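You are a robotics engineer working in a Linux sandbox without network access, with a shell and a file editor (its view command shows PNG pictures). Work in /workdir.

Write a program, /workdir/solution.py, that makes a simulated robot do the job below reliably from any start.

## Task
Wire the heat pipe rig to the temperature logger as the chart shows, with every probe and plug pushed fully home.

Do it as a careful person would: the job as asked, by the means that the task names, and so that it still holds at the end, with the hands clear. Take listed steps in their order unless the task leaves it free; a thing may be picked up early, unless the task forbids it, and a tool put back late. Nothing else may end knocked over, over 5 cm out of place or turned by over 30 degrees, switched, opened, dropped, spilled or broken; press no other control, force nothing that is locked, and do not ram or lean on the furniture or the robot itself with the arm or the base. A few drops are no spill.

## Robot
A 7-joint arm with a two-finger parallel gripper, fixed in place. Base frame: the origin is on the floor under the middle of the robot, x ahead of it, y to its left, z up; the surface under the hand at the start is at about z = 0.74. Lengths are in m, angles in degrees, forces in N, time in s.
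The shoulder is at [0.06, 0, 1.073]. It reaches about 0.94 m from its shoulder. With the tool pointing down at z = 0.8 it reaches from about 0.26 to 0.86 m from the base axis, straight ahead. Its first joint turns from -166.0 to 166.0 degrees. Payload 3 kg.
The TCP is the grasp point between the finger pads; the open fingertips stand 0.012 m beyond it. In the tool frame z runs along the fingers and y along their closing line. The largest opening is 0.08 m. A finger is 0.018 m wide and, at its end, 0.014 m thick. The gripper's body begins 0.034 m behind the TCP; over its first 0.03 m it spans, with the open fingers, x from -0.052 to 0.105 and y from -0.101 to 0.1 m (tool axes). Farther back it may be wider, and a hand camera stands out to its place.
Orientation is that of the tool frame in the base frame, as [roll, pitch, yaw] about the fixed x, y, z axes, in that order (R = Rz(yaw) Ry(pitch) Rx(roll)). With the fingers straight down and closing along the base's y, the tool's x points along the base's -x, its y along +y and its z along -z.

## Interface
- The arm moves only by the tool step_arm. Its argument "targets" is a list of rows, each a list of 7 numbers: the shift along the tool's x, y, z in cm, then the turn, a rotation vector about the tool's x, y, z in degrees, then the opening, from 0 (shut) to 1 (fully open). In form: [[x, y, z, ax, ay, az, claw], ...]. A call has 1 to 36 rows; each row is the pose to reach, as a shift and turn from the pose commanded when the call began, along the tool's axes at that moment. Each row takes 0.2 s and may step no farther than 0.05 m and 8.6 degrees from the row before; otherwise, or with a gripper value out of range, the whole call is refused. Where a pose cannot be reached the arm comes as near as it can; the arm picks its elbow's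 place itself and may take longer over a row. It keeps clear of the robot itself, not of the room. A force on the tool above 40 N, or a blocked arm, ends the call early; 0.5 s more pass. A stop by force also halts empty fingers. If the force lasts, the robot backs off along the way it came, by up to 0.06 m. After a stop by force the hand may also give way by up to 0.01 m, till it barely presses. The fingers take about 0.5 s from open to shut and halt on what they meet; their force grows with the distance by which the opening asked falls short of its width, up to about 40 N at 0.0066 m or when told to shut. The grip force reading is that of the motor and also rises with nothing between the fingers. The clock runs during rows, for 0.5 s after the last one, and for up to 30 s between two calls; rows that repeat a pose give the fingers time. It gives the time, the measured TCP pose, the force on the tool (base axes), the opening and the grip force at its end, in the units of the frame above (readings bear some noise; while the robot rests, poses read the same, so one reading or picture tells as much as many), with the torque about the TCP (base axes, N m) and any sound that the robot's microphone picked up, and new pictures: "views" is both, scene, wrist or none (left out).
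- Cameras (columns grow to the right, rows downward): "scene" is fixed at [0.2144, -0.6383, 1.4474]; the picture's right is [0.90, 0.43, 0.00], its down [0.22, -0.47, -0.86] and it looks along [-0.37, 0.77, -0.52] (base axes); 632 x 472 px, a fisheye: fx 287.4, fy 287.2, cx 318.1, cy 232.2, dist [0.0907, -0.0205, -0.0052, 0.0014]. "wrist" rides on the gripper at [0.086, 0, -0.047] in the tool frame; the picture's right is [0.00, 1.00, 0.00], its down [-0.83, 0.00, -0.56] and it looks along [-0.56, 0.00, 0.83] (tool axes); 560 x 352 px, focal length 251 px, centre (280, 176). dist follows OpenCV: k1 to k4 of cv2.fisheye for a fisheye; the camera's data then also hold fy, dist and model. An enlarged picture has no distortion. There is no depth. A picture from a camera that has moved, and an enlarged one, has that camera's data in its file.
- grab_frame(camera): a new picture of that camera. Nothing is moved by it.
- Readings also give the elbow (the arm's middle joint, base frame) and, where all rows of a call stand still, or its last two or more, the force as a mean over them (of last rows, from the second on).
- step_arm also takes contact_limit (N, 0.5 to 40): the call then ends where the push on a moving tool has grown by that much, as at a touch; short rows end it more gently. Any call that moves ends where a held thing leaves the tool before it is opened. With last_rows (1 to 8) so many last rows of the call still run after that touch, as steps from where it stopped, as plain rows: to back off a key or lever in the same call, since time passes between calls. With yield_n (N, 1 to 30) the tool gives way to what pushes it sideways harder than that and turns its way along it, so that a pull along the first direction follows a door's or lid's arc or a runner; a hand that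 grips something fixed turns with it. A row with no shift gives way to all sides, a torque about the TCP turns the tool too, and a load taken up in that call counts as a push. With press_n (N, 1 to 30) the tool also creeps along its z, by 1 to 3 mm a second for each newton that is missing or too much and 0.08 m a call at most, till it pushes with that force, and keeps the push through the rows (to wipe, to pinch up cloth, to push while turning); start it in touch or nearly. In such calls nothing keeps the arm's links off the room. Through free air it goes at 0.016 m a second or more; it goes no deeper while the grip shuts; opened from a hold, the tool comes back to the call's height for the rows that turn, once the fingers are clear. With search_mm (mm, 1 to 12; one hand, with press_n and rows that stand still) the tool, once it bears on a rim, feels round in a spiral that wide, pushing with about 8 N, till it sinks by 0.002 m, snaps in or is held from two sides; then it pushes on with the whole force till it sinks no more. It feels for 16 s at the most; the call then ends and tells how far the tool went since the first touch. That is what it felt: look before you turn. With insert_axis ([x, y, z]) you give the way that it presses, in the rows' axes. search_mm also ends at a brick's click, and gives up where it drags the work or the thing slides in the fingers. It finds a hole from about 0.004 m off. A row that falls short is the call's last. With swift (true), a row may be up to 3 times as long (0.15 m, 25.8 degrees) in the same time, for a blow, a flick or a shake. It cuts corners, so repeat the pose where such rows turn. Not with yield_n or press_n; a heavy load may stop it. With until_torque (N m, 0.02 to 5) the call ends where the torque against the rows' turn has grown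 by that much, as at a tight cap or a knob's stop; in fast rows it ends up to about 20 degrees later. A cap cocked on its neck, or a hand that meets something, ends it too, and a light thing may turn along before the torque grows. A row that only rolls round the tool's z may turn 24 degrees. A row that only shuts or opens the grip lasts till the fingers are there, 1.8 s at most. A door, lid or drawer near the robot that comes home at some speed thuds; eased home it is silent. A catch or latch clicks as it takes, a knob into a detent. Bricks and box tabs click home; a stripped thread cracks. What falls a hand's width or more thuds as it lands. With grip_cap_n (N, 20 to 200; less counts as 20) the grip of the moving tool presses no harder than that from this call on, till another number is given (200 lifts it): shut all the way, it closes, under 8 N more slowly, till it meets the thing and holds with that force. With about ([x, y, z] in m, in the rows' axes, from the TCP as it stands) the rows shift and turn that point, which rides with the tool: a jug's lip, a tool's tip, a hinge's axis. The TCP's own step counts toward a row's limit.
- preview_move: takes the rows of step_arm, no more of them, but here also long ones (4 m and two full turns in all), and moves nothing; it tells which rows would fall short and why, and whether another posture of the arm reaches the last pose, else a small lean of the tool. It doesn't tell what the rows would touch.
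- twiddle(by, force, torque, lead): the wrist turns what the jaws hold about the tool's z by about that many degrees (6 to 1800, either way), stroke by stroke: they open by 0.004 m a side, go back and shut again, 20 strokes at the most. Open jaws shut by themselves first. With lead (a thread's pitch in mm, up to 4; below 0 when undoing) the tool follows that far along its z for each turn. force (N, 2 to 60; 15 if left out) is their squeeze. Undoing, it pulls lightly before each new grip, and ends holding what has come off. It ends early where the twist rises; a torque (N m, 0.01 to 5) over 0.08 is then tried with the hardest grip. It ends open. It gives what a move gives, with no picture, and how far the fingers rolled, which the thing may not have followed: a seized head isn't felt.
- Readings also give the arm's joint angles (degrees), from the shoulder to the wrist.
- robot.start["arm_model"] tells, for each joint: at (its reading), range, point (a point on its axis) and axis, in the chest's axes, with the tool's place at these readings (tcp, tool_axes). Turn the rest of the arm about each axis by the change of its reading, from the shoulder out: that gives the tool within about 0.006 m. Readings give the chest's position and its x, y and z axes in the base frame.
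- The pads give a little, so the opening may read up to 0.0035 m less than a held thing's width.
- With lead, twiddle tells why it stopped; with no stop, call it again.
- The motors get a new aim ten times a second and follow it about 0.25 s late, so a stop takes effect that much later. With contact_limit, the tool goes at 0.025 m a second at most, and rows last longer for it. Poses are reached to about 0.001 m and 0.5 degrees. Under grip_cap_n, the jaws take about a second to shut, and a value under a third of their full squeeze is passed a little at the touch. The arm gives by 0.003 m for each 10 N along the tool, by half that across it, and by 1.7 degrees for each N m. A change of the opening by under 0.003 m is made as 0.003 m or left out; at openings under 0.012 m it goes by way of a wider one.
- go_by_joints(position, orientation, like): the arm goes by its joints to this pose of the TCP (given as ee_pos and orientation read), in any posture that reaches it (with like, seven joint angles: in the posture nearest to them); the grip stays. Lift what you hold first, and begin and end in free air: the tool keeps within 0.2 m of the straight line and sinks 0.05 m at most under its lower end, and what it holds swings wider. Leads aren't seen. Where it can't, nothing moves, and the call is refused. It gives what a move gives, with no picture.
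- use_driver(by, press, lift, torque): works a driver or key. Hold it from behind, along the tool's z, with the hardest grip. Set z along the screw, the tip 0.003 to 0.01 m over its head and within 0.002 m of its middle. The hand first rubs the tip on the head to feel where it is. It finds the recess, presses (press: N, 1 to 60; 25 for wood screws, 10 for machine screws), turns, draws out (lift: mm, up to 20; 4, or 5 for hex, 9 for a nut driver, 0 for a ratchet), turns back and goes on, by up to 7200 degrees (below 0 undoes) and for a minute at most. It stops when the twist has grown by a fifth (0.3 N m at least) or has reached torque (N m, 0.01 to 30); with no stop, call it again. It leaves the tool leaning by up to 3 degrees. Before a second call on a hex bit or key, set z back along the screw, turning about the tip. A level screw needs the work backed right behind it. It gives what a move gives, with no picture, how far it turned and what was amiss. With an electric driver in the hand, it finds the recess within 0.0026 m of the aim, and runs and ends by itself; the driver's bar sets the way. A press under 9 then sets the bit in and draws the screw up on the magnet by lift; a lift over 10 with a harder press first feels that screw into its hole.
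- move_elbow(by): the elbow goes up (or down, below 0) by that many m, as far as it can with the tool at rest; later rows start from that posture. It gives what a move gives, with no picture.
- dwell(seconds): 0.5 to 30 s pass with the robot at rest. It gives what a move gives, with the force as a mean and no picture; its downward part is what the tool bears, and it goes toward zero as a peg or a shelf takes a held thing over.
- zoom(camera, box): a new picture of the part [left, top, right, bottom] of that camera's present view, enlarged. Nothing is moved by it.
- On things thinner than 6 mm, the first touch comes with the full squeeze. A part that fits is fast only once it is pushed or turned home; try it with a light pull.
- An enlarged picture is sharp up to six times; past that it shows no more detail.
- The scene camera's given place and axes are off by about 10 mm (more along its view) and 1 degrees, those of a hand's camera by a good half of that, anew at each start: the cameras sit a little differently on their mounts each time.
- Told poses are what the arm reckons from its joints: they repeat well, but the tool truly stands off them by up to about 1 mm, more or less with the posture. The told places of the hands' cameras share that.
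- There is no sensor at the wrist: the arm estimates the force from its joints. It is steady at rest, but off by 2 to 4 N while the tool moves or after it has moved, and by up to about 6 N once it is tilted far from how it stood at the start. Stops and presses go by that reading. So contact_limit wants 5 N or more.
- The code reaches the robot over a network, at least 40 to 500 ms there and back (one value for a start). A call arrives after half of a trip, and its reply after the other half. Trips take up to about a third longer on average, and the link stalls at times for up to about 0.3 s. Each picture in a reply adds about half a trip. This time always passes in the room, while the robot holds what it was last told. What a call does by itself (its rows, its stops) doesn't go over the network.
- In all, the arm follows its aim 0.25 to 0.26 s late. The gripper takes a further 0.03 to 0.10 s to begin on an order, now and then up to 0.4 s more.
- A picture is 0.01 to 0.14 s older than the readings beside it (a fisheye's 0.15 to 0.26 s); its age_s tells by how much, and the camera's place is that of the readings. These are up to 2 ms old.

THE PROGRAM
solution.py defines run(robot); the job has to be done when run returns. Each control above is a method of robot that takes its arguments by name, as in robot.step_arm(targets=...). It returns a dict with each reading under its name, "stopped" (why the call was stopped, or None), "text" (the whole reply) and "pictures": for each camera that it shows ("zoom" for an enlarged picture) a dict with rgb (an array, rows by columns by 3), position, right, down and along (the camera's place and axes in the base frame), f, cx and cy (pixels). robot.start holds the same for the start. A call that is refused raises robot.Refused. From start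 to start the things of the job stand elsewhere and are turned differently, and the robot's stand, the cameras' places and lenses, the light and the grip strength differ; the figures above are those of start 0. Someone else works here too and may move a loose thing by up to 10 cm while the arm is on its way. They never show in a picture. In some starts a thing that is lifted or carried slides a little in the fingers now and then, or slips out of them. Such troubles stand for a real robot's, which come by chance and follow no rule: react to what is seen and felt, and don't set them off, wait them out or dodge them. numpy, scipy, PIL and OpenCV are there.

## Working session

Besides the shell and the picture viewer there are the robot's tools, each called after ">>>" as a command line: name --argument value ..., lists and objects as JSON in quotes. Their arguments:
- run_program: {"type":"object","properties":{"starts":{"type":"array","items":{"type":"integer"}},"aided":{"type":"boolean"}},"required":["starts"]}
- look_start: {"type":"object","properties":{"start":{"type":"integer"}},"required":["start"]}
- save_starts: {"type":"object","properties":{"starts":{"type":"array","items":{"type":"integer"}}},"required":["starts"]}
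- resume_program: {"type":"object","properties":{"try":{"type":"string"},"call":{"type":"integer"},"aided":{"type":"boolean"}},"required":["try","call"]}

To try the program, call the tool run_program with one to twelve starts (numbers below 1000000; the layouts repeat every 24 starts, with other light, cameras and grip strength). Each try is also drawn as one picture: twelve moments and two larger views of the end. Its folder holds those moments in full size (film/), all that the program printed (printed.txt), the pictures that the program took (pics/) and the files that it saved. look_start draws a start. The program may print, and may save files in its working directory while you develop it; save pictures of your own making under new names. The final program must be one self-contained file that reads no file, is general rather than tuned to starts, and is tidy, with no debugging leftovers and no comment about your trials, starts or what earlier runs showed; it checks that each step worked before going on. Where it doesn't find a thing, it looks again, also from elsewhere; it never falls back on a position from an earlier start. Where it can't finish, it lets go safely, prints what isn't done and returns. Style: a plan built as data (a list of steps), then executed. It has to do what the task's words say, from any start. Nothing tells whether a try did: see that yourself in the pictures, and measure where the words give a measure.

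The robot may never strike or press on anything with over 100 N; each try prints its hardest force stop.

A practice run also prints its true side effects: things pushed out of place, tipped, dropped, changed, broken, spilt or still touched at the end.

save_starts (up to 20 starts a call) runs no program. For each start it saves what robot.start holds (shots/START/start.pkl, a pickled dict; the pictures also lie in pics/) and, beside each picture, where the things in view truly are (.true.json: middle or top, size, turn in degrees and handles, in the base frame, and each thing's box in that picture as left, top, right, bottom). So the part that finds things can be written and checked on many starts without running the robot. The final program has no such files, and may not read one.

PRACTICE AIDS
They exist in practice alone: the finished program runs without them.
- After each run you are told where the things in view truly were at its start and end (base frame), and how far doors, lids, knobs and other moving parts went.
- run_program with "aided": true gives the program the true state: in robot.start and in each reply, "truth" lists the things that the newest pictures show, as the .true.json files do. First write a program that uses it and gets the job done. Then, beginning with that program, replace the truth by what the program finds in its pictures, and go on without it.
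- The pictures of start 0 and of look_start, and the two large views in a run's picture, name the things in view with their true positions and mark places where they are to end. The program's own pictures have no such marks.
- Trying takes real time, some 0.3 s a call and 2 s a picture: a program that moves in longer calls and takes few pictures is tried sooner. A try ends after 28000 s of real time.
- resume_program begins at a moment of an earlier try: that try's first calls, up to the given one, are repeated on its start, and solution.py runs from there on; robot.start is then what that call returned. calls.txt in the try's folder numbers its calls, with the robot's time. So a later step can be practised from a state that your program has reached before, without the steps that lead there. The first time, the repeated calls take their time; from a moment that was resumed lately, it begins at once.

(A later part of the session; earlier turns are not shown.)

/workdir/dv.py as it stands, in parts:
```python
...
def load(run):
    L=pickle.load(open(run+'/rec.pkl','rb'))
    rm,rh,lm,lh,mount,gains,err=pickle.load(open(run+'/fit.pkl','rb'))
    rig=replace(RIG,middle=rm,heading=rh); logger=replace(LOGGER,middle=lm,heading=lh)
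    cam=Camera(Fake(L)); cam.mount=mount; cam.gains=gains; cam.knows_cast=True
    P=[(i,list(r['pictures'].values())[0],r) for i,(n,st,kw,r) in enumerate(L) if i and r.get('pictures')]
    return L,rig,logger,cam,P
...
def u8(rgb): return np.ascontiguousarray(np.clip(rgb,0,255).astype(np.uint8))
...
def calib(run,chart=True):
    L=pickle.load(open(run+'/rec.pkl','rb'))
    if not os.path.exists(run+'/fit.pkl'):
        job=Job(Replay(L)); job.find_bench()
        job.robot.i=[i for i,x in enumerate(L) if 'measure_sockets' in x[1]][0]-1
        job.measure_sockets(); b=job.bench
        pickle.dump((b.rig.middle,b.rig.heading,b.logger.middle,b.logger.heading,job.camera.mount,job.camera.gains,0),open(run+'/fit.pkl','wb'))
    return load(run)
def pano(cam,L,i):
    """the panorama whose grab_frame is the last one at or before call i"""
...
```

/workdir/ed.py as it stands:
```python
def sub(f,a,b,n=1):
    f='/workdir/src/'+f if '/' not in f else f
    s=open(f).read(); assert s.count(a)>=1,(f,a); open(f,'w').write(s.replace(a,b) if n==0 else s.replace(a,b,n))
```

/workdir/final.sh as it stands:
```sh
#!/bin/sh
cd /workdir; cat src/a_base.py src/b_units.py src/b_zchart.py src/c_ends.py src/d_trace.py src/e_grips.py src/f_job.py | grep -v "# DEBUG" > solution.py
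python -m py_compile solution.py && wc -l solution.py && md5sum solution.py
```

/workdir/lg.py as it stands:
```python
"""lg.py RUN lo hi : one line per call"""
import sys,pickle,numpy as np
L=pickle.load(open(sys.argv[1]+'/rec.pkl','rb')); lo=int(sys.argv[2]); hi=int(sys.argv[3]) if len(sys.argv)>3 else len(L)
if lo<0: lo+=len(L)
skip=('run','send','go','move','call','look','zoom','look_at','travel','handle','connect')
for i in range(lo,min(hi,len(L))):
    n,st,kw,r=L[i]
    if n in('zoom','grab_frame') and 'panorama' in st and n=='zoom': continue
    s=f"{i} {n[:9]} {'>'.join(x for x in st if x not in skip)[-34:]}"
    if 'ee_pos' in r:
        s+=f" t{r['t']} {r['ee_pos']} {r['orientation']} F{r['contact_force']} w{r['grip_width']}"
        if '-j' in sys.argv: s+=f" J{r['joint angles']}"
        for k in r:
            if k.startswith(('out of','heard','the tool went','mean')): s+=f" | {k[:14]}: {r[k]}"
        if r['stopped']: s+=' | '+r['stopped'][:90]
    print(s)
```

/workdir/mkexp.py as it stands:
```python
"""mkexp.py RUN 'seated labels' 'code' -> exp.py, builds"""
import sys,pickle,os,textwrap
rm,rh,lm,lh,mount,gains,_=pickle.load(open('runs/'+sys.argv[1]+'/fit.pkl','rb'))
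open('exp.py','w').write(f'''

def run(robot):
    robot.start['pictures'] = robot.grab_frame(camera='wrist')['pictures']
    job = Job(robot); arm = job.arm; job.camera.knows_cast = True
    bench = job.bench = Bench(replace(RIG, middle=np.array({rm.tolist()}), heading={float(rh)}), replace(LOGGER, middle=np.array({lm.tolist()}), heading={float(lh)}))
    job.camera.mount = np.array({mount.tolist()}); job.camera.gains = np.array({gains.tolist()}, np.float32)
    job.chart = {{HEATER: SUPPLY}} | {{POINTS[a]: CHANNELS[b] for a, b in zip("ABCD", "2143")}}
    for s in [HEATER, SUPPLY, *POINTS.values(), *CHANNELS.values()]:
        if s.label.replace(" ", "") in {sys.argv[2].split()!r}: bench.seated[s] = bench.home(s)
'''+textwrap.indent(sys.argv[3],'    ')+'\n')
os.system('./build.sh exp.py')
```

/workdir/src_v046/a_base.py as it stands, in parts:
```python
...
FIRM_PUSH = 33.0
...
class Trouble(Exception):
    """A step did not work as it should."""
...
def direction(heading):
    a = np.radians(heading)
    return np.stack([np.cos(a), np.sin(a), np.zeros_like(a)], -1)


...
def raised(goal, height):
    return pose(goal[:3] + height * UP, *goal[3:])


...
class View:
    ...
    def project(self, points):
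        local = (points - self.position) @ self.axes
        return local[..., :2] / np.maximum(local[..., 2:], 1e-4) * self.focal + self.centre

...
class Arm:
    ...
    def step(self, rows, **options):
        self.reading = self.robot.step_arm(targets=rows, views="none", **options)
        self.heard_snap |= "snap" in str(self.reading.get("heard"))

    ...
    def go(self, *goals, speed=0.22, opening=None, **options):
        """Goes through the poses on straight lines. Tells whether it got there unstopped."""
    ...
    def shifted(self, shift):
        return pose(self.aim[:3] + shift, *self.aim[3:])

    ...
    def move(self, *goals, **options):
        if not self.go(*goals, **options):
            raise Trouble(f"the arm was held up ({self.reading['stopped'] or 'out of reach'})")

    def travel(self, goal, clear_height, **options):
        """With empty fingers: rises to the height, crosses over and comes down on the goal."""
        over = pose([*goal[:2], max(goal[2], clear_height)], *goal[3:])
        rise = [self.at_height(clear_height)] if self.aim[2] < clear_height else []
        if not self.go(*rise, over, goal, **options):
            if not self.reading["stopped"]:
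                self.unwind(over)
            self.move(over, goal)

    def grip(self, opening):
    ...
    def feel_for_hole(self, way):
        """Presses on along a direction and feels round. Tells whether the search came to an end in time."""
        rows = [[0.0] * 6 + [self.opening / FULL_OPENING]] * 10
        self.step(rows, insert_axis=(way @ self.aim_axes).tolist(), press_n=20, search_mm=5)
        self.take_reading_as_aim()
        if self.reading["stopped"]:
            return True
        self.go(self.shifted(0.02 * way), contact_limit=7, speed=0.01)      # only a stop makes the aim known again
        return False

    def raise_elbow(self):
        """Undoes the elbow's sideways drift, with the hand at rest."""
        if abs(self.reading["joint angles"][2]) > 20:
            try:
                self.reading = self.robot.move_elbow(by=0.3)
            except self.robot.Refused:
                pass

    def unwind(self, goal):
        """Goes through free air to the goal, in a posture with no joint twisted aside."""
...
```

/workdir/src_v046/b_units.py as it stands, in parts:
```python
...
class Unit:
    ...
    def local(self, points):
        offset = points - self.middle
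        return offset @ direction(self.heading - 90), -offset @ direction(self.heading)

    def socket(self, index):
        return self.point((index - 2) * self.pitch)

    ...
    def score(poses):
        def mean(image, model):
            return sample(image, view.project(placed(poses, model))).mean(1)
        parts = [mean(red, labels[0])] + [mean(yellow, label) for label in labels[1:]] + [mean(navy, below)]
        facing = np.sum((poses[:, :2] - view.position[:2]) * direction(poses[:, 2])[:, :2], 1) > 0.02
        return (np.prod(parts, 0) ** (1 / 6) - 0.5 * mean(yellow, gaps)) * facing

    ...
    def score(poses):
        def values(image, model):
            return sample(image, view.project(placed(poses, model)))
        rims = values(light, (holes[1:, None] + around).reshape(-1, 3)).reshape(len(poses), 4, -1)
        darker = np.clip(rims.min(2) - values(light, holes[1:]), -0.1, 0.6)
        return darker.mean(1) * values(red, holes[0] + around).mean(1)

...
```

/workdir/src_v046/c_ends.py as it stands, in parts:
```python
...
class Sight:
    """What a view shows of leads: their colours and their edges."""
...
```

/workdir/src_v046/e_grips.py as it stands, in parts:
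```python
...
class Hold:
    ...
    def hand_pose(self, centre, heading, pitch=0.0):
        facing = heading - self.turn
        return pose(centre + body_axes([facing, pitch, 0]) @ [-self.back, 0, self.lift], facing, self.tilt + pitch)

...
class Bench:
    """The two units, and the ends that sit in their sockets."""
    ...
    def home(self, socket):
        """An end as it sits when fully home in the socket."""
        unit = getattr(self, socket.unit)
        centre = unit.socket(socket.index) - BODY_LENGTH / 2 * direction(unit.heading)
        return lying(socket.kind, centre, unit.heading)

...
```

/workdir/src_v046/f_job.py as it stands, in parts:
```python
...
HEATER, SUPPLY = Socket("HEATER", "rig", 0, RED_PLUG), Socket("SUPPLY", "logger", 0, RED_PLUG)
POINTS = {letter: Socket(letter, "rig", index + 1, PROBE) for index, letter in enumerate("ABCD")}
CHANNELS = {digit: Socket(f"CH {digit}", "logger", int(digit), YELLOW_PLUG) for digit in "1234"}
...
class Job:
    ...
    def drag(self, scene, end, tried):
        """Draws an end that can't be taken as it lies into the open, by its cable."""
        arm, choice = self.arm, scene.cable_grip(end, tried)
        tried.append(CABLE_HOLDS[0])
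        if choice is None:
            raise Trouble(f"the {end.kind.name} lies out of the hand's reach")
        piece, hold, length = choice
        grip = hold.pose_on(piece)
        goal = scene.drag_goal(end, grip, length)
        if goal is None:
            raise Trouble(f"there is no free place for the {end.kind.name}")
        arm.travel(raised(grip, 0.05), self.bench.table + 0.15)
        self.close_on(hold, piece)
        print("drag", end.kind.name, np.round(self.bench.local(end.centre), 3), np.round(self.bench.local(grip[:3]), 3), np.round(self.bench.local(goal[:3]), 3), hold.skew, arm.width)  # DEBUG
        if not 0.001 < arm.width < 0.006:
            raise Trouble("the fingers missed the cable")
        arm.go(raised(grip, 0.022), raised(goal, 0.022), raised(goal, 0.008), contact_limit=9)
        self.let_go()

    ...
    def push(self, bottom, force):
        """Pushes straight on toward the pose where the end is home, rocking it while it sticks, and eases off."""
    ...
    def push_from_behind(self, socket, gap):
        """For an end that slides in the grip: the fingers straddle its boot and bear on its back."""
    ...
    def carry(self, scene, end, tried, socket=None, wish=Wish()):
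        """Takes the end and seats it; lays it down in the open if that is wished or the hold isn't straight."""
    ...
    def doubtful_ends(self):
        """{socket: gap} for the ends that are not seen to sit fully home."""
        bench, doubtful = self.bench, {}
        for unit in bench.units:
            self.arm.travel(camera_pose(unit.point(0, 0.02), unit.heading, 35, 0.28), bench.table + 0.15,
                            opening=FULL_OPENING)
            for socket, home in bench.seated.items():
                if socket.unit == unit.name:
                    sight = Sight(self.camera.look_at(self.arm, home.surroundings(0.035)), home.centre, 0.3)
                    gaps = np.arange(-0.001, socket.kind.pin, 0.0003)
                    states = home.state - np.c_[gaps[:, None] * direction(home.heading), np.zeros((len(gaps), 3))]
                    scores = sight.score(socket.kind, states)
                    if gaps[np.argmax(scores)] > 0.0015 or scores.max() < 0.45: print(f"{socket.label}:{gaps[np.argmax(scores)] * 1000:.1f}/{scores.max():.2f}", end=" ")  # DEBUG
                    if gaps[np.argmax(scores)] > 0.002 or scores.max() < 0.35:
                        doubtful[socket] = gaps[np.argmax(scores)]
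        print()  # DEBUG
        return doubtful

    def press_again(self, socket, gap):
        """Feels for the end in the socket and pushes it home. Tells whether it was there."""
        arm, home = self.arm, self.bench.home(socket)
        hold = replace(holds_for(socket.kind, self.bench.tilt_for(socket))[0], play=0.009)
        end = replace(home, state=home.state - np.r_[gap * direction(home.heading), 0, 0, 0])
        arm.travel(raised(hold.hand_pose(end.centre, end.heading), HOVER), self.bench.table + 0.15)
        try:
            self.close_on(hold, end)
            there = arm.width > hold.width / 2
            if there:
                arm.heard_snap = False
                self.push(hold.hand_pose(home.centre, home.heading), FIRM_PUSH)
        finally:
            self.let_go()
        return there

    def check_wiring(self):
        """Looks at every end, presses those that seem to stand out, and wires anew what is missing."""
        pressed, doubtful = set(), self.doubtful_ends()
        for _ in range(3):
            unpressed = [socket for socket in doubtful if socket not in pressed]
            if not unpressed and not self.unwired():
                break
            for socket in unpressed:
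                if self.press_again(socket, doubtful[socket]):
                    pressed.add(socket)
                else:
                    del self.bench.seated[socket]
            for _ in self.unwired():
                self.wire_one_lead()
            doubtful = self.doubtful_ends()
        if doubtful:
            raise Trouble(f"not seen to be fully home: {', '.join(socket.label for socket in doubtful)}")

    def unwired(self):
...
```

>>> run_program --starts '[82,97,57,59,61,62]'

```text
start 82: the program ran to its end; ended at 634 s after 391 calls; force stops 7, the hardest at 65 N; side effects: none; picture: runs/046_start82/film.png
truly, at the start (base frame, m): heater lead middle [0.545, 0.418, 0.743]; red plug middle [0.364, 0.604, 0.748], turned 44.0 degrees; red plug middle [0.726, 0.232, 0.748], turned -136.0 degrees; thermocouple lead middle [0.479, 0.302, 0.743]; steel probe middle [0.267, 0.45, 0.748], turned 50.0 degrees; yellow plug middle [0.694, 0.157, 0.748], turned -130.0 degrees; thermocouple lead middle [0.43, 0.224, 0.743]; steel probe middle [0.239, 0.405, 0.748], turned 47.0 degrees; yellow plug middle [0.624, 0.048, 0.748], turned -132.0 degrees; thermocouple lead middle [0.546, 0.211, 0.744]; steel probe middle [0.395, 0.419, 0.748], turned 43.0 degrees; yellow plug middle [0.724, 0.03, 0.748], turned -136.0 degrees; thermocouple lead middle [0.477, 0.159, 0.743]; steel probe middle [0.284, 0.336, 0.748], turned 48.0 degrees; yellow plug middle [0.672, -0.017, 0.748], turned -132.0 degrees
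truly, at the end (base frame, m): heater lead middle [0.509, 0.341, 0.755]; red plug middle [0.456, 0.534, 0.782], turned -45.0 degrees; red plug middle [0.707, 0.283, 0.782], turned -45.0 degrees; thermocouple lead middle [0.574, 0.3, 0.761]; steel probe middle [0.496, 0.496, 0.782], turned -45.0 degrees; yellow plug middle [0.779, 0.213, 0.782], turned -43.0 degrees; thermocouple lead middle [0.652, 0.222, 0.763]; steel probe middle [0.574, 0.419, 0.782], turned -45.0 degrees; yellow plug middle [0.85, 0.143, 0.782], turned -45.0 degrees; thermocouple lead middle [0.56, 0.268, 0.756]; steel probe middle [0.535, 0.458, 0.782], turned -45.0 degrees; yellow plug middle [0.744, 0.249, 0.782], turned -45.0 degrees; thermocouple lead middle [0.618, 0.217, 0.76]; steel probe middle [0.613, 0.38, 0.782], turned -45.0 degrees; yellow plug middle [0.814, 0.179, 0.782], turned -45.0 degrees
The chart reads: HEATER to SUPPLY, A to CH 2, B to CH 1, C to CH 4, D to CH 3
[t-90 p0.0]moved r ; [t90 p0.0]moved r ; HEATER; SUPPLY; -> 0.6 18 S covered drag steel probe [-0.24  0.13] [-0.053  0.169] [-0.053  0.289] 0 0.0025
A; [t-90 p0.0]moved y ; CH 2; singles 0 [('s', 0.53)]; covered drag steel probe [-0.16   0.113] [-0.058  0.116] [-0.027  0.231] 0 0.0025
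Could not wire the third lead: the arm was held up (stopped in row 2: the force on the tool passed its limit at 48 N (the readings are from after the stop); the commanded pose is now the measured one).
Could not wire the fourth lead: the arm was held up (stopped in row 2: the force on the tool passed its limit at 50 N (the readings are from after the stop); the commanded pose is now the measured one).
Could not wire the fifth lead: the arm was held up (stopped in row 2: the force on the tool passed its limit at 49 N (the readings are from after the stop); the commanded pose is now the measured one).

B; CH 1; C; neighbour moved y 0.04; CH 4; -> -1.0 18 S D; CH 3; 
All five leads are wired.

start 97: the program ran to its end; ended at 664 s after 350 calls; force stops 0; side effects: none; picture: runs/046_start97/film.png
truly, at the start (base frame, m): heater lead middle [0.57, 0.28, 0.743]; red plug middle [0.396, 0.473, 0.748], turned 42.0 degrees; red plug middle [0.743, 0.087, 0.748], turned -138.0 degrees; thermocouple lead middle [0.661, 0.107, 0.743]; steel probe middle [0.467, 0.284, 0.748], turned 48.0 degrees; yellow plug middle [0.854, -0.069, 0.748], turned -132.0 degrees; thermocouple lead middle [0.571, 0.148, 0.743]; steel probe middle [0.402, 0.349, 0.748], turned 40.0 degrees; yellow plug middle [0.739, -0.052, 0.748], turned -140.0 degrees; thermocouple lead middle [0.564, 0.076, 0.743]; steel probe middle [0.397, 0.278, 0.748], turned 40.0 degrees; yellow plug middle [0.739, -0.119, 0.748], turned -137.0 degrees; thermocouple lead middle [0.474, 0.136, 0.743]; steel probe middle [0.311, 0.341, 0.748], turned 39.0 degrees; yellow plug middle [0.637, -0.069, 0.748], turned -141.0 degrees
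truly, at the end (base frame, m): heater lead middle [0.546, 0.233, 0.757]; red plug middle [0.491, 0.428, 0.782], turned -45.0 degrees; red plug middle [0.742, 0.176, 0.783], turned -45.0 degrees; thermocouple lead middle [0.617, 0.194, 0.757]; steel probe middle [0.532, 0.39, 0.782], turned -45.0 degrees; yellow plug middle [0.815, 0.107, 0.782], turned -45.0 degrees; thermocouple lead middle [0.684, 0.122, 0.756]; steel probe middle [0.61, 0.312, 0.782], turned -45.0 degrees; yellow plug middle [0.885, 0.037, 0.782], turned -45.0 degrees; thermocouple lead middle [0.617, 0.154, 0.759]; steel probe middle [0.571, 0.351, 0.782], turned -45.0 degrees; yellow plug middle [0.779, 0.143, 0.782], turned -45.0 degrees; thermocouple lead middle [0.665, 0.086, 0.758]; steel probe middle [0.648, 0.274, 0.782], turned -45.0 degrees; yellow plug middle [0.85, 0.072, 0.782], turned -45.0 degrees
The chart reads: HEATER to SUPPLY, A to CH 2, B to CH 1, C to CH 4, D to CH 3
[t-90 p0.0]moved r ; [t90 p0.0]moved r ; A; CH 2; -> 0.8 23 S B; CH 1; -> 1.3 19 S [t90 p0.0]moved s ; C; CH 4; -> 1.7 18 S HEATER; -> -1.5 18 S [t-90 p0.0]moved r ; SUPPLY; -> 1.9 17 S D; -> 1.1 16 S CH 3; 
All five leads are wired.

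start 57: the program ran to its end; ended at 592 s after 381 calls; force stops 0; side effects: none; picture: runs/046_start57/film.png
truly, at the start (base frame, m): heater lead middle [0.703, -0.172, 0.743]; red plug middle [0.719, 0.085, 0.748], turned -14.0 degrees; red plug middle [0.688, -0.43, 0.748], turned 171.0 degrees; thermocouple lead middle [0.718, -0.239, 0.743]; steel probe middle [0.734, 0.022, 0.748], turned -7.0 degrees; yellow plug middle [0.704, -0.501, 0.748], turned 170.0 degrees; thermocouple lead middle [0.676, -0.098, 0.744]; steel probe middle [0.623, 0.159, 0.748], turned 12.0 degrees; yellow plug middle [0.744, -0.35, 0.748], turned -160.0 degrees; thermocouple lead middle [0.546, -0.162, 0.743]; steel probe middle [0.542, 0.1, 0.748], turned 1.0 degrees; yellow plug middle [0.55, -0.424, 0.748], turned -179.0 degrees; thermocouple lead middle [0.469, -0.211, 0.743]; steel probe middle [0.475, 0.051, 0.748], turned -1.0 degrees; yellow plug middle [0.464, -0.473, 0.748], turned 179.0 degrees
truly, at the end (base frame, m): heater lead middle [0.662, -0.078, 0.756]; red plug middle [0.749, 0.105, 0.782], turned -89.0 degrees; red plug middle [0.749, -0.25, 0.783], turned -89.0 degrees; thermocouple lead middle [0.656, -0.181, 0.756]; steel probe middle [0.752, -0.005, 0.782], turned -90.0 degrees; yellow plug middle [0.752, -0.3, 0.782], turned -90.0 degrees; thermocouple lead middle [0.67, -0.144, 0.758]; steel probe middle [0.752, 0.05, 0.782], turned -89.0 degrees; yellow plug middle [0.752, -0.35, 0.782], turned -90.0 degrees; thermocouple lead middle [0.663, -0.256, 0.763]; steel probe middle [0.752, -0.06, 0.782], turned -90.0 degrees; yellow plug middle [0.752, -0.45, 0.782], turned -90.0 degrees; thermocouple lead middle [0.631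, -0.259, 0.758]; steel probe middle [0.752, -0.115, 0.782], turned -90.0 degrees; yellow plug middle [0.752, -0.4, 0.782], turned -90.0 degrees
The chart reads: HEATER to SUPPLY, A to CH 2, B to CH 1, C to CH 4, D to CH 3
[t-90 p0.0]moved r ; [t-90 p0.0]moved y ; [t90 p0.0]moved r ; [t90 p0.0]moved s ; moved y ; A; [t-90 p0.0]moved y ; CH 2; HEATER; -> -0.8 20 S SUPPLY; -> 3.3 26  -> 3.3 26  -> 2.1 24  -> -0.5 19 S B; CH 1; C; CH 4; D; CH 3; 
All five leads are wired.

start 59: the program ran to its end; ended at 525 s after 355 calls; force stops 0; side effects: none; picture: runs/046_start59/film.png
truly, at the start (base frame, m): heater lead middle [0.287, 0.605, 0.743]; red plug middle [0.029, 0.637, 0.748], turned 83.0 degrees; red plug middle [0.544, 0.574, 0.748], turned -97.0 degrees; thermocouple lead middle [0.382, 0.637, 0.743]; steel probe middle [0.12, 0.636, 0.748], turned 90.0 degrees; yellow plug middle [0.644, 0.639, 0.748], turned -90.0 degrees; thermocouple lead middle [0.232, 0.505, 0.743]; steel probe middle [-0.029, 0.522, 0.748], turned 86.0 degrees; yellow plug middle [0.494, 0.489, 0.748], turned -94.0 degrees; thermocouple lead middle [0.287, 0.44, 0.743]; steel probe middle [0.025, 0.445, 0.748], turned 89.0 degrees; yellow plug middle [0.548, 0.434, 0.748], turned -91.0 degrees; thermocouple lead middle [0.197, 0.367, 0.743]; steel probe middle [-0.065, 0.369, 0.748], turned 89.0 degrees; yellow plug middle [0.459, 0.364, 0.748], turned -91.0 degrees
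truly, at the end (base frame, m): heater lead middle [0.172, 0.552, 0.756]; red plug middle [-0.005, 0.649, 0.781], turned 0.0 degrees; red plug middle [0.35, 0.649, 0.782], turned 0.0 degrees; thermocouple lead middle [0.25, 0.568, 0.763]; steel probe middle [0.05, 0.652, 0.782], turned 0.0 degrees; yellow plug middle [0.45, 0.652, 0.782], turned 0.0 degrees; thermocouple lead middle [0.253, 0.536, 0.757]; steel probe middle [0.105, 0.652, 0.782], turned 0.0 degrees; yellow plug middle [0.4, 0.651, 0.782], turned 0.0 degrees; thermocouple lead middle [0.356, 0.562, 0.765]; steel probe middle [0.16, 0.652, 0.782], turned 0.0 degrees; yellow plug middle [0.55, 0.652, 0.782], turned 0.0 degrees; thermocouple lead middle [0.359, 0.531, 0.759]; steel probe middle [0.215, 0.652, 0.782], turned 0.0 degrees; yellow plug middle [0.5, 0.652, 0.782], turned 0.0 degrees
The chart reads: HEATER to SUPPLY, A to CH 2, B to CH 1, C to CH 4, D to CH 3
neighbour [t90 p0.0]moved r 0.04; [t90 p0.0]moved s ; [t-90 p0.0]moved y ; HEATER; SUPPLY; -> 0.7 18 S A; -> 0.9 15 S [t-90 p0.0]moved y ; CH 2; B; -> -0.0 20  -> -1.7 22 S CH 1; C; -> 0.0 13 S CH 4; D; CH 3; 
All five leads are wired.

start 61: the program ran to its end; ended at 499 s after 322 calls; force stops 1, the hardest at 44 N; side effects: none; picture: runs/046_start61/film.png
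truly, at the start (base frame, m): heater lead middle [0.665, 0.218, 0.744]; red plug middle [0.47, 0.386, 0.748], turned 48.0 degrees; red plug middle [0.873, 0.064, 0.748], turned -127.0 degrees; thermocouple lead middle [0.61, 0.283, 0.743]; steel probe middle [0.453, 0.492, 0.748], turned 38.0 degrees; yellow plug middle [0.777, 0.088, 0.748], turned -126.0 degrees; thermocouple lead middle [0.703, 0.149, 0.745]; steel probe middle [0.566, 0.37, 0.748], turned 28.0 degrees; yellow plug middle [0.849, -0.068, 0.748], turned -147.0 degrees; thermocouple lead middle [0.599, 0.102, 0.744]; steel probe middle [0.417, 0.289, 0.748], turned 43.0 degrees; yellow plug middle [0.775, -0.091, 0.748], turned -137.0 degrees; thermocouple lead middle [0.546, 0.16, 0.743]; steel probe middle [0.392, 0.36, 0.748], turned 53.0 degrees; yellow plug middle [0.699, -0.046, 0.748], turned -141.0 degrees
truly, at the end (base frame, m): heater lead middle [0.579, 0.272, 0.757]; red plug middle [0.527, 0.463, 0.782], turned -45.0 degrees; red plug middle [0.777, 0.212, 0.781], turned -45.0 degrees; thermocouple lead middle [0.649, 0.225, 0.758]; steel probe middle [0.567, 0.426, 0.782], turned -45.0 degrees; yellow plug middle [0.85, 0.143, 0.782], turned -45.0 degrees; thermocouple lead middle [0.64, 0.215, 0.756]; steel probe middle [0.606, 0.387, 0.782], turned -45.0 degrees; yellow plug middle [0.814, 0.178, 0.782], turned -45.0 degrees; thermocouple lead middle [0.719, 0.147, 0.762]; steel probe middle [0.645, 0.348, 0.782], turned -45.0 degrees; yellow plug middle [0.921, 0.072, 0.782], turned -45.0 degrees; thermocouple lead middle [0.7, 0.121, 0.758]; steel probe middle [0.684, 0.309, 0.782], turned -45.0 degrees; yellow plug middle [0.885, 0.107, 0.782], turned -45.0 degrees
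The chart reads: HEATER to SUPPLY, A to CH 2, B to CH 1, C to CH 4, D to CH 3
[t90 p0.0]moved s ; [t-90 p0.0]moved r ; [t90 p0.0]moved s ; A; CH 2; HEATER; SUPPLY; B; CH 1; C; -> -0.5 17 S CH 4; D; CH 3; 
All five leads are wired.

start 62: the program ran to its end; ended at 556 s after 304 calls; force stops 0; side effects: none; picture: runs/046_start62/film.png
truly, at the start (base frame, m): heater lead middle [0.575, 0.299, 0.743]; red plug middle [0.373, 0.458, 0.748], turned 52.0 degrees; red plug middle [0.777, 0.139, 0.748], turned -130.0 degrees; thermocouple lead middle [0.578, 0.319, 0.744]; steel probe middle [0.398, 0.504, 0.748], turned 55.0 degrees; yellow plug middle [0.734, 0.112, 0.75], turned -138.0 degrees; thermocouple lead middle [0.653, 0.164, 0.743]; steel probe middle [0.443, 0.321, 0.748], turned 53.0 degrees; yellow plug middle [0.864, 0.008, 0.748], turned -127.0 degrees; thermocouple lead middle [0.53, 0.152, 0.743]; steel probe middle [0.339, 0.331, 0.748], turned 47.0 degrees; yellow plug middle [0.721, -0.027, 0.748], turned -133.0 degrees; thermocouple lead middle [0.502, 0.123, 0.743]; steel probe middle [0.313, 0.304, 0.748], turned 46.0 degrees; yellow plug middle [0.691, -0.059, 0.748], turned -134.0 degrees
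truly, at the end (base frame, m): heater lead middle [0.564, 0.298, 0.758]; red plug middle [0.491, 0.498, 0.782], turned -45.0 degrees; red plug middle [0.742, 0.247, 0.782], turned -45.0 degrees; thermocouple lead middle [0.614, 0.267, 0.757]; steel probe middle [0.532, 0.461, 0.782], turned -45.0 degrees; yellow plug middle [0.814, 0.178, 0.782], turned -45.0 degrees; thermocouple lead middle [0.596, 0.234, 0.756]; steel probe middle [0.571, 0.422, 0.782], turned -45.0 degrees; yellow plug middle [0.779, 0.213, 0.782], turned -45.0 degrees; thermocouple lead middle [0.684, 0.182, 0.765]; steel probe middle [0.61, 0.383, 0.782], turned -45.0 degrees; yellow plug middle [0.885, 0.107, 0.782], turned -45.0 degrees; thermocouple lead middle [0.664, 0.157, 0.759]; steel probe middle [0.648, 0.344, 0.782], turned -45.0 degrees; yellow plug middle [0.85, 0.143, 0.782], turned -45.0 degrees
The chart reads: HEATER to SUPPLY, A to CH 2, B to CH 1, C to CH 4, D to CH 3
[t90 p0.0]moved s ; [t-90 p0.0]moved r ; A; CH 2; -> -3.2 19 S B; CH 1; HEATER; SUPPLY; C; CH 4; -> -0.5 22 S D; CH 3; 
All five leads are wired.
```

```bash
cd /workdir && python3 - <<'EOF'
import pickle
L=pickle.load(open('runs/046_start82/rec.pkl','rb'))
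print([i for i,x in enumerate(L) if x[3].get('stopped') and 'passed its limit' in x[3]['stopped']])
EOF
python3 lg.py runs/046_start82 196 232 -j | sed 's/| mean force.*//; s/step_arm //; s/stopped in row//; s/the force on the tool passed its limit//' | cut -c1-235
```

```text
[212, 213, 214, 215, 216, 217, 218]
202 on>carry>pick_up>look_closely>step t329.2 [0.4741, 0.3772, 0.8394] [-179.9, 5.2, -50.0] F[-0.2, -0.9, 2.8] w0.08 J[22.3, 24.6, 18.7, 125.3, -4.9, 31.3, -86.5]
203 zoom work_on>carry>pick_up>look_closely
204 wire_one_lead>work_on>drag>step t335.2 [0.5361, 0.3123, 0.8907] [180.0, 4.8, 166.7] F[-0.6, 0.8, 1.5] w0.08 J[43.2, 17.7, -9.4, 125.6, -1.3, 33.7, 48.7]
205 wire_one_lead>work_on>drag>step t336.8 [0.5436, 0.3042, 0.8034] [-180.0, 5.0, 151.0] F[1.5, -0.5, 2.1] w0.08 J[43.6, 29.4, -10.4, 123.7, 1.5, 25.1, 62.3]
206 ne_lead>work_on>drag>close_on>step t339.0 [0.5438, 0.3046, 0.7761] [-180.0, 5.0, 151.1] F[0.0, -0.6, 2.9] w0.0222 J[43.0, 33.3, -9.6, 122.6, 2.1, 22.4, 62.1]
207 ne_lead>work_on>drag>close_on>step t341.7 [0.5438, 0.3043, 0.7536] [-180.0, 4.9, 151.1] F[-0.9, -0.3, 3.3] w0.022 J[42.5, 36.5, -9.0, 121.5, 2.6, 20.2, 61.9]
208 ad>work_on>drag>close_on>grip>step t343.1 [0.5438, 0.3043, 0.7536] [-180.0, 4.9, 151.0] F[-0.6, -0.1, 2.1] w0.0025 J[42.5, 36.5, -9.0, 121.5, 2.6, 20.2, 61.9] 
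209 wire_one_lead>work_on>drag>step t346.9 [0.5203, 0.267, 0.7762] [179.9, 5.0, 151.1] F[-0.5, 4.9, 0.9] w0.0025 J[41.8, 29.2, -10.1, 130.9, 1.9, 17.8, 60.2] |  3: the force on the tool changed by as much as was asked; the commanded po
210 lead>work_on>drag>let_go>grip>step t349.0 [0.5204, 0.2649, 0.7753] [179.9, 5.0, 151.0] F[0.8, 2.4, 1.9] w0.012 J[41.6, 29.2, -10.1, 131.1, 1.9, 17.6, 60.1] 
211 _one_lead>work_on>drag>let_go>step t350.4 [0.5201, 0.2676, 0.8348] [179.9, 5.0, 151.1] F[0.9, 8.4, -3.9] w0.0125 J[43.5, 20.6, -12.2, 132.7, -0.2, 24.6, 61.3]
212 wire_one_lead>survey>step t352.8 [0.5263, 0.2655, 0.9001] [-176.9, 3.3, 158.2] F[7.2, 7.2, -14.7] w0.08 J[42.6, 13.1, -12.1, 129.7, -2.8, 37.9, 54.9] |  5:  at 65 N (the readings are from af
213 wire_one_lead>survey>step t354.7 [0.5315, 0.267, 0.9028] [-177.0, 2.3, 162.3] F[6.5, 6.9, -17.3] w0.08 J[41.3, 13.6, -11.1, 128.5, -1.8, 38.9, 49.6] |  2:  at 48 N (the readings are from af
214 wire_one_lead>survey>step t356.5 [0.5341, 0.2671, 0.9042] [-176.9, 1.3, 165.8] F[9.3, 8.5, -18.0] w0.08 J[40.3, 13.9, -10.3, 127.5, -1.0, 40.1, 45.3] |  2:  at 49 N (the readings are from af
215 wire_one_lead>survey>step t358.2 [0.5369, 0.268, 0.9055] [-176.7, 0.6, 168.4] F[9.1, 6.5, -18.7] w0.08 J[39.6, 14.3, -9.7, 126.5, -0.8, 41.1, 42.3] |  2:  at 50 N (the readings are from af
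216 wire_one_lead>survey>step t360.1 [0.5388, 0.268, 0.9067] [-176.8, -0.2, 171.8] F[9.8, 8.5, -19.9] w0.08 J[38.5, 14.5, -8.9, 125.7, -0.3, 42.1, 38.3] |  2:  at 62 N (the readings are from af
217 wire_one_lead>survey>step t361.6 [0.5413, 0.269, 0.9083] [-176.0, -0.8, 173.7] F[9.3, 8.5, -20.8] w0.08 J[38.2, 15.0, -8.5, 124.5, -0.7, 43.6, 36.7] |  2:  at 49 N (the readings are from af
218 check_wiring>doubtful_ends>step t362.7 [0.5384, 0.282, 0.9182] [-179.5, 0.3, -178.6] F[0.9, -0.1, 1.1] w0.08 J[36.9, 13.5, -6.3, 125.7, 1.3, 40.9, 28.4] |  3:  at 54 N (the readings are from af
219 check_wiring>doubtful_ends>step t364.9 [0.4785, 0.4005, 0.9664] [179.7, 0.9, -135.1] F[0.9, -0.7, 0.3] w0.08 J[39.9, 11.9, 3.9, 119.7, -0.6, 47.5, -0.8] 
220 zoom check_wiring>doubtful_ends
221 zoom check_wiring>doubtful_ends
222 check_wiring>doubtful_ends>step t368.0 [0.7238, 0.1562, 0.9629] [179.6, 0.9, -135.1] F[-0.5, -0.6, 0.4] w0.08 J[17.0, 29.1, -4.6, 94.1, 3.7, 56.5, -34.0] 
223 zoom check_wiring>doubtful_ends
224 zoom check_wiring>doubtful_ends
225 k_wiring>wire_one_lead>survey>step t371.1 [0.5236, 0.2313, 1.2053] [179.9, -16.2, -135.0] F[-0.1, -0.4, 1.6] w0.08 J[27.9, 2.9, 0.6, 93.0, -4.6, 99.8, -16.7] 
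226 grab_fram ring>wire_one_lead>survey>panorama
```

```bash
cd /workdir && python3 - <<'EOF'
from dv import *
L,rig,logger,cam,P=calib('runs/046_start82'); b=Bench(rig,logger)
ims=[]
for k in (201,233):
    v,_=pano(cam,L,k); im=u8(v.rgb)
    for j,col in ((208,(255,0,0)),(209,(0,0,255))):
        r=L[j][3]; R=Rotation.from_euler('xyz',r['orientation'],degrees=True).as_matrix(); p=np.array(r['ee_pos']); p[2]=0.743
        for sgn in (-1,1):
            w=0.011 if j==208 else 0.002
            q=v.project(p+np.array([[-0.009,sgn*w,0],[0.009,sgn*w,0],[0.009,sgn*(w+0.014),0],[-0.009,sgn*(w+0.014),0]])@R.T)
            cv2.polylines(im,[np.round(q).astype(np.int32)],True,col,1)
    ims.append(im[::-1,::-1][330:880,380:1480])
cv2.imwrite('v/a.png',np.vstack(ims)[:,:,::-1])
print(b.local(np.array(L[212][3]['ee_pos'])))
EOF
```

```text
(np.float64(-0.04271401616304388), array(0.15569134))
```

View /workdir/v/a.png

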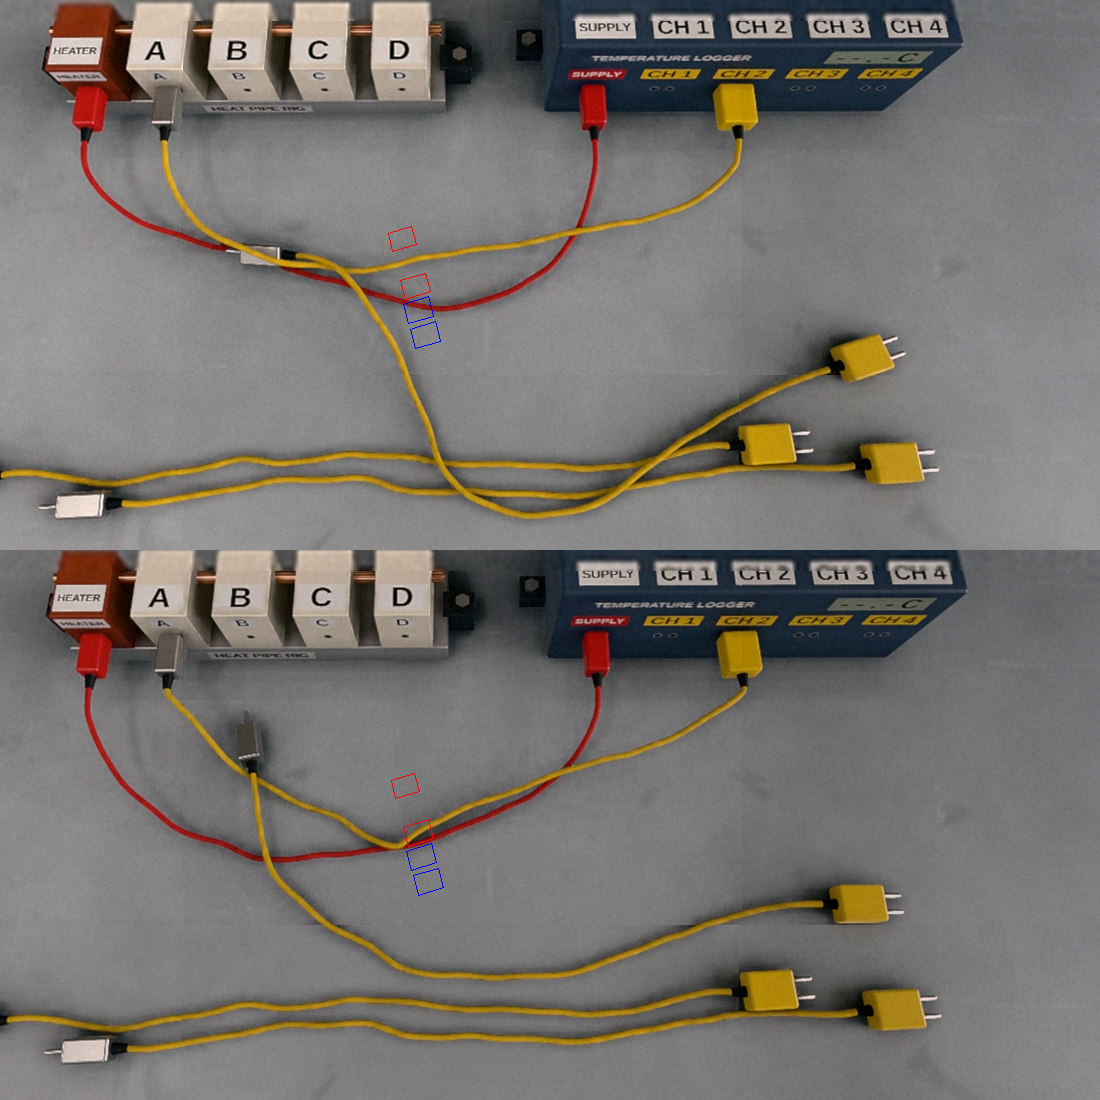

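```bash
cd /workdir && cat > lf.py <<'EOF'
import pickle,glob,numpy as np
rise=[];carry=[];drags=[]
for f in sorted(glob.glob('runs/0[234]*/rec.pkl')):
    run=f.split('/')[1]
    if int(run[:3])<26: continue
    try: L=pickle.load(open(f,'rb'))
    except Exception: continue
    for i,(n,st,kw,r) in enumerate(L):
        if n!='step_arm': continue
        st=[s for s in st if s not in('go','send','step','move')]
        F=np.array(r['contact_force'])
        if st[-1]=='let_go': rise.append((round(float(np.linalg.norm(F-L[i-1][3]['contact_force'])),1),round(float(F[2]-L[i-1][3]['contact_force'][2]),1),run,i,st[-2]))
        if st[-1] in('pick_up','insert','lay_down') and 'contact_limit' not in kw: carry.append((round(float(np.linalg.norm(F)),1),run,i,st[-1],bool(r['stopped'])))
        if st[-1]=='drag' and 'contact_limit' in kw: drags.append((run,i,bool(r['stopped'])))
print(len(rise),np.percentile([x[0] for x in rise],[50,90,99])); print(sorted(rise)[-10:]); print(sorted(rise,key=lambda x:x[1])[:6])
print(len(carry),sorted(carry)[-10:]); print([c for c in carry if c[-1]]); print(len(drags),[d for d in drags if d[2]])
EOF
python3 lf.py
```

```text
681 [1.7 3.2 4.6]
[(4.5, 1.4, '043_start67', 230, 'insert'), (4.6, -4.4, '031_start54', 315, 'put_aside'), (4.6, -1.3, '046_start62', 133, 'insert'), (4.6, 2.2, '043_start67', 253, 'insert'), (4.6, 4.6, '030_start28', 104, 'insert'), (4.7, -4.5, '031_start49', 376, 'put_aside'), (4.7, -4.4, '030_start24', 40, 'lay_down'), (5.1, 2.6, '027_start44', 56, 'lay_down'), (6.1, -2.2, '042_start56', 123, 'insert'), (8.3, -5.8, '046_start82', 211, 'drag')]
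[(8.3, -5.8, '046_start82', 211, 'drag'), (4.7, -4.5, '031_start49', 376, 'put_aside'), (4.7, -4.4, '030_start24', 40, 'lay_down'), (4.6, -4.4, '031_start54', 315, 'put_aside'), (4.1, -4.0, '045_start58', 203, 'lay_down'), (4.2, -4.0, '046_start59', 181, 'lay_down')]
1703 [(4.6, '046_start62', 238, 'insert', False), (4.7, '026_start45', 227, 'lay_down', False), (4.7, '030_start35', 157, 'insert', False), (4.7, '031_start53', 51, 'pick_up', False), (4.9, '026_start43', 303, 'insert', False), (4.9, '026_start60', 183, 'insert', False), (4.9, '030_start35', 262, 'pick_up', False), (4.9, '046_start62', 54, 'lay_down', False), (5.3, '031_start53', 80, 'insert', False), (8.9, '043_start58', 248, 'insert', False)]
[(3.8, '030_start35', 53, 'pick_up', True), (0.7, '031_start49', 642, 'pick_up', True), (1.8, '031_start49', 756, 'pick_up', True)]
23 [('031_start49', 448, True), ('031_start49', 582, True), ('043_start63', 203, True), ('046_start82', 209, True)]
```

```bash
cd /workdir && python3 - <<'EOF'
from ed import sub
sub('f_job.py','''        arm.go(raised(grip, 0.022), raised(goal, 0.022), raised(goal, 0.008), contact_limit=9)
''','''        if not arm.go(raised(grip, 0.022), raised(goal, 0.022), raised(goal, 0.008), contact_limit=9):
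            print("snag", end=" ")  # DEBUG
            arm.go(raised(grip, 0.022), raised(grip, 0.004), speed=0.08)        # a taut cable would cling to a finger
''')
sub('a_base.py','''            if not self.reading["stopped"]:
                self.unwind(over)
            self.move(over, goal)
''','''            if self.reading["stopped"]:
                self.give_way()
            else:
                self.unwind(over)
            self.move(over, goal)

    def give_way(self):
        """Follows a lasting pull, so that a cable that hangs on the hand goes slack and falls off."""
        force = np.array(self.reading["contact_force"])
        if np.linalg.norm(force) > 8:
            self.go(self.shifted(0.06 * force / np.linalg.norm(force)), speed=0.05)
''')
EOF
python3 mkexp.py 046_start82 'HEATER SUPPLY A CH2' 'arm.opening = 0.012
try:
    job.survey()
except Trouble as t:
    print(t)
print(arm.reading["contact_force"])' 2>&1 | tail -1; grep -n "raised(grip, 0.004)" src/f_job.py | awk '{print length}'
```

```text
1817 solution.py
122
```

>>> resume_program --try "046_start82" --call 211

```text
start 82: the program ran to its end; ended at 360 s after 11 calls; force stops 1, the hardest at 49 N; side effects: none; picture: runs/047_start82/film.png
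truly, at the start (base frame, m): heater lead middle [0.545, 0.418, 0.743]; red plug middle [0.364, 0.604, 0.748], turned 44.0 degrees; red plug middle [0.726, 0.232, 0.748], turned -136.0 degrees; thermocouple lead middle [0.479, 0.302, 0.743]; steel probe middle [0.267, 0.45, 0.748], turned 50.0 degrees; yellow plug middle [0.694, 0.157, 0.748], turned -130.0 degrees; thermocouple lead middle [0.43, 0.224, 0.743]; steel probe middle [0.239, 0.405, 0.748], turned 47.0 degrees; yellow plug middle [0.624, 0.048, 0.748], turned -132.0 degrees; thermocouple lead middle [0.546, 0.211, 0.744]; steel probe middle [0.395, 0.419, 0.748], turned 43.0 degrees; yellow plug middle [0.724, 0.03, 0.748], turned -136.0 degrees; thermocouple lead middle [0.477, 0.159, 0.743]; steel probe middle [0.284, 0.336, 0.748], turned 48.0 degrees; yellow plug middle [0.672, -0.017, 0.748], turned -132.0 degrees
truly, at the end (base frame, m): heater lead middle [0.508, 0.342, 0.756]; red plug middle [0.456, 0.534, 0.782], turned -45.0 degrees; red plug middle [0.707, 0.283, 0.782], turned -45.0 degrees; thermocouple lead middle [0.572, 0.299, 0.759]; steel probe middle [0.496, 0.496, 0.782], turned -44.0 degrees; yellow plug middle [0.778, 0.214, 0.782], turned -47.0 degrees; thermocouple lead middle [0.43, 0.224, 0.743]; steel probe middle [0.239, 0.405, 0.748], turned 47.0 degrees; yellow plug middle [0.624, 0.048, 0.748], turned -132.0 degrees; thermocouple lead middle [0.527, 0.192, 0.744]; steel probe middle [0.515, 0.404, 0.749], turned -40.0 degrees; yellow plug middle [0.713, 0.036, 0.748], turned -124.0 degrees; thermocouple lead middle [0.478, 0.159, 0.743]; steel probe middle [0.284, 0.336, 0.748], turned 48.0 degrees; yellow plug middle [0.672, -0.017, 0.748], turned -132.0 degrees
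[-0.8, -0.4, 0.3]
```

```bash
cd /workdir && cat > gp.py <<'EOF'
from dv import *
from multiprocessing import Pool
ALL=[HEATER,SUPPLY,*POINTS.values(),*CHANNELS.values()]
def work(run):
    try: L,rig,logger,cam,P=calib('runs/'+run)
    except Exception as e: return []
    bench=Bench(rig,logger); out=[]
    ks=[i for i,x in enumerate(L) if x[0]=='zoom' and 'doubtful_ends' in x[1]][-10:]
    for k in ks:
        view=cam.view(L[k][3]['pictures']['zoom']); c=np.array(view.rgb.shape[1::-1])/2
        s=min(ALL,key=lambda s:np.linalg.norm(view.project(bench.home(s).centre)-c)); home=bench.home(s)
        sight=Sight(view,home.centre,0.3); gaps=np.arange(-0.002,s.kind.pin,0.0001)
        sc=sight.score(s.kind,home.state-np.c_[gaps[:,None]*direction(home.heading),np.zeros((len(gaps),3))])
        out.append((run,s.label,s.kind.name[0],round(gaps[np.argmax(sc)]*1000,1),round(sc.max(),2)))
    return out
if __name__=='__main__':
    runs=[f.split('/')[1] for f in sorted(glob.glob('runs/0[234]*/rec.pkl')) if f.split('/')[1][:3] in('027','030','031','042','043','046')]
    with Pool(2) as p: res=sum(p.map(work,runs),[])
    for kd in 'rsy':
        g=np.array([r[3] for r in res if r[2]==kd]); print(kd,len(g),np.percentile(g,[1,10,50,90,97,100]))
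    print([r for r in res if r[3]>0.9 or r[4]<0.45]); print([r for r in res if r[0]=='046_start82'])
EOF
OMP_NUM_THREADS=1 timeout 570 python3 gp.py
```

```text
r 72 [-1.545 -0.8   -0.4    0.     0.3    0.5  ]
s 144 [-2.    -2.    -1.6    0.3    0.642  1.7  ]
y 143 [-1.4   -0.9   -0.3    0.3    0.674  0.9  ]
[('027_start71', 'B', 's', np.float64(1.0), np.float64(0.61)), ('027_start71', 'C', 's', np.float64(1.7), np.float64(0.58)), ('031_start40', 'D', 's', np.float64(-0.9), np.float64(0.44)), ('031_start54', 'C', 's', np.float64(1.3), np.float64(0.56))]
[('046_start82', 'HEATER', 'r', np.float64(-0.4), np.float64(0.76)), ('046_start82', 'A', 's', np.float64(-1.2), np.float64(0.64)), ('046_start82', 'B', 's', np.float64(-1.9), np.float64(0.7)), ('046_start82', 'C', 's', np.float64(-2.0), np.float64(0.67)), ('046_start82', 'D', 's', np.float64(0.1), np.float64(0.63)), ('046_start82', 'SUPPLY', 'r', np.float64(-1.1), np.float64(0.79)), ('046_start82', 'CH 2', 'y', np.float64(-0.9), np.float64(0.75)), ('046_start82', 'CH 1', 'y', np.float64(-0.4), np.float64(0.83)), ('046_start82', 'CH 4', 'y', np.float64(-1.6), np.float64(0.82)), ('046_start82', 'CH 3', 'y', np.float64(-0.9), np.float64(0.82))]
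```

```bash
cd /workdir && python3 - <<'EOF'
from ed import sub
sub('f_job.py','''            arm.go(raised(grip, 0.022), raised(grip, 0.004), speed=0.08)        # a taut cable would cling to a finger
''','''            arm.go(raised(grip, 0.022), raised(grip, 0.004), speed=0.08)    # a taut cable would cling to a finger
''')
sub('f_job.py','if gaps[np.argmax(scores)] > 0.002 or scores.max() < 0.35:','if gaps[np.argmax(scores)] > 0.001 or scores.max() < 0.35:')
sub('f_job.py','if gaps[np.argmax(scores)] > 0.0015 or scores.max() < 0.45: print','if gaps[np.argmax(scores)] > 0.001 or scores.max() < 0.45: print')
sub('f_job.py','''                self.push(hold.hand_pose(home.centre, home.heading), FIRM_PUSH)
''','''                self.push_from_behind(socket, gap)
''')
sub('f_job.py','''        if doubtful:
            raise Trouble(f"not seen to be fully home: {', '.join(socket.label for socket in doubtful)}")
''','''        standing_out = [socket.label for socket, gap in doubtful.items() if gap > 0.002]
        if standing_out:
            raise Trouble(f"a gap still shows at {', '.join(standing_out)}")
''')
EOF
python3 mkexp.py 046_start82 'HEATER SUPPLY A CH2' 'arm.opening = 0.012
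job.survey()
print(job.doubtful_ends())
for s in list(bench.seated):
    print(s.label, job.press_again(s, 0.001))
print(job.doubtful_ends())' 2>&1 | tail -1
```

```text
1818 solution.py
```

>>> resume_program --try "046_start82" --call 211

```text
start 82: the program ran to its end; ended at 482 s after 93 calls; force stops 1, the hardest at 46 N; side effects: none; picture: runs/048_start82/film.png
truly, at the start (base frame, m): heater lead middle [0.545, 0.418, 0.743]; red plug middle [0.364, 0.604, 0.748], turned 44.0 degrees; red plug middle [0.726, 0.232, 0.748], turned -136.0 degrees; thermocouple lead middle [0.479, 0.302, 0.743]; steel probe middle [0.267, 0.45, 0.748], turned 50.0 degrees; yellow plug middle [0.694, 0.157, 0.748], turned -130.0 degrees; thermocouple lead middle [0.43, 0.224, 0.743]; steel probe middle [0.239, 0.405, 0.748], turned 47.0 degrees; yellow plug middle [0.624, 0.048, 0.748], turned -132.0 degrees; thermocouple lead middle [0.546, 0.211, 0.744]; steel probe middle [0.395, 0.419, 0.748], turned 43.0 degrees; yellow plug middle [0.724, 0.03, 0.748], turned -136.0 degrees; thermocouple lead middle [0.477, 0.159, 0.743]; steel probe middle [0.284, 0.336, 0.748], turned 48.0 degrees; yellow plug middle [0.672, -0.017, 0.748], turned -132.0 degrees
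truly, at the end (base frame, m): heater lead middle [0.509, 0.342, 0.756]; red plug middle [0.456, 0.534, 0.782], turned -45.0 degrees; red plug middle [0.707, 0.283, 0.782], turned -45.0 degrees; thermocouple lead middle [0.576, 0.296, 0.759]; steel probe middle [0.496, 0.496, 0.782], turned -45.0 degrees; yellow plug middle [0.779, 0.214, 0.782], turned -45.0 degrees; thermocouple lead middle [0.43, 0.224, 0.743]; steel probe middle [0.239, 0.405, 0.748], turned 47.0 degrees; yellow plug middle [0.624, 0.048, 0.748], turned -131.0 degrees; thermocouple lead middle [0.535, 0.193, 0.744]; steel probe middle [0.52, 0.422, 0.749], turned -26.0 degrees; yellow plug middle [0.714, 0.036, 0.748], turned -116.0 degrees; thermocouple lead middle [0.478, 0.159, 0.743]; steel probe middle [0.284, 0.336, 0.748], turned 48.0 degrees; yellow plug middle [0.672, -0.017, 0.748], turned -132.0 degrees; wiring chart middle [0.852, 0.488, 0.918], turned -41.0 degrees

{}
-> 0.4 19  -> 0.1 33  -> -0.5 32  -> 0.7 35  -> -0.8 25  -> 1.0 34  -> 0.2 29  HEATER True
-> 0.5 25  -> 0.5 31  -> -0.2 31  -> 0.8 38  -> -0.4 28  -> 1.0 39  -> 0.5 31  SUPPLY True
-> 0.1 20  -> -0.0 33  -> -0.6 31  -> 0.4 34  -> -0.9 29  -> 0.9 38  -> 0.1 29  A True
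-> 0.4 25  -> 0.3 35  -> -0.2 36  -> 0.5 38  -> -0.8 31  -> 1.3 3  -> 0.1 32  CH 2 True

{}
```

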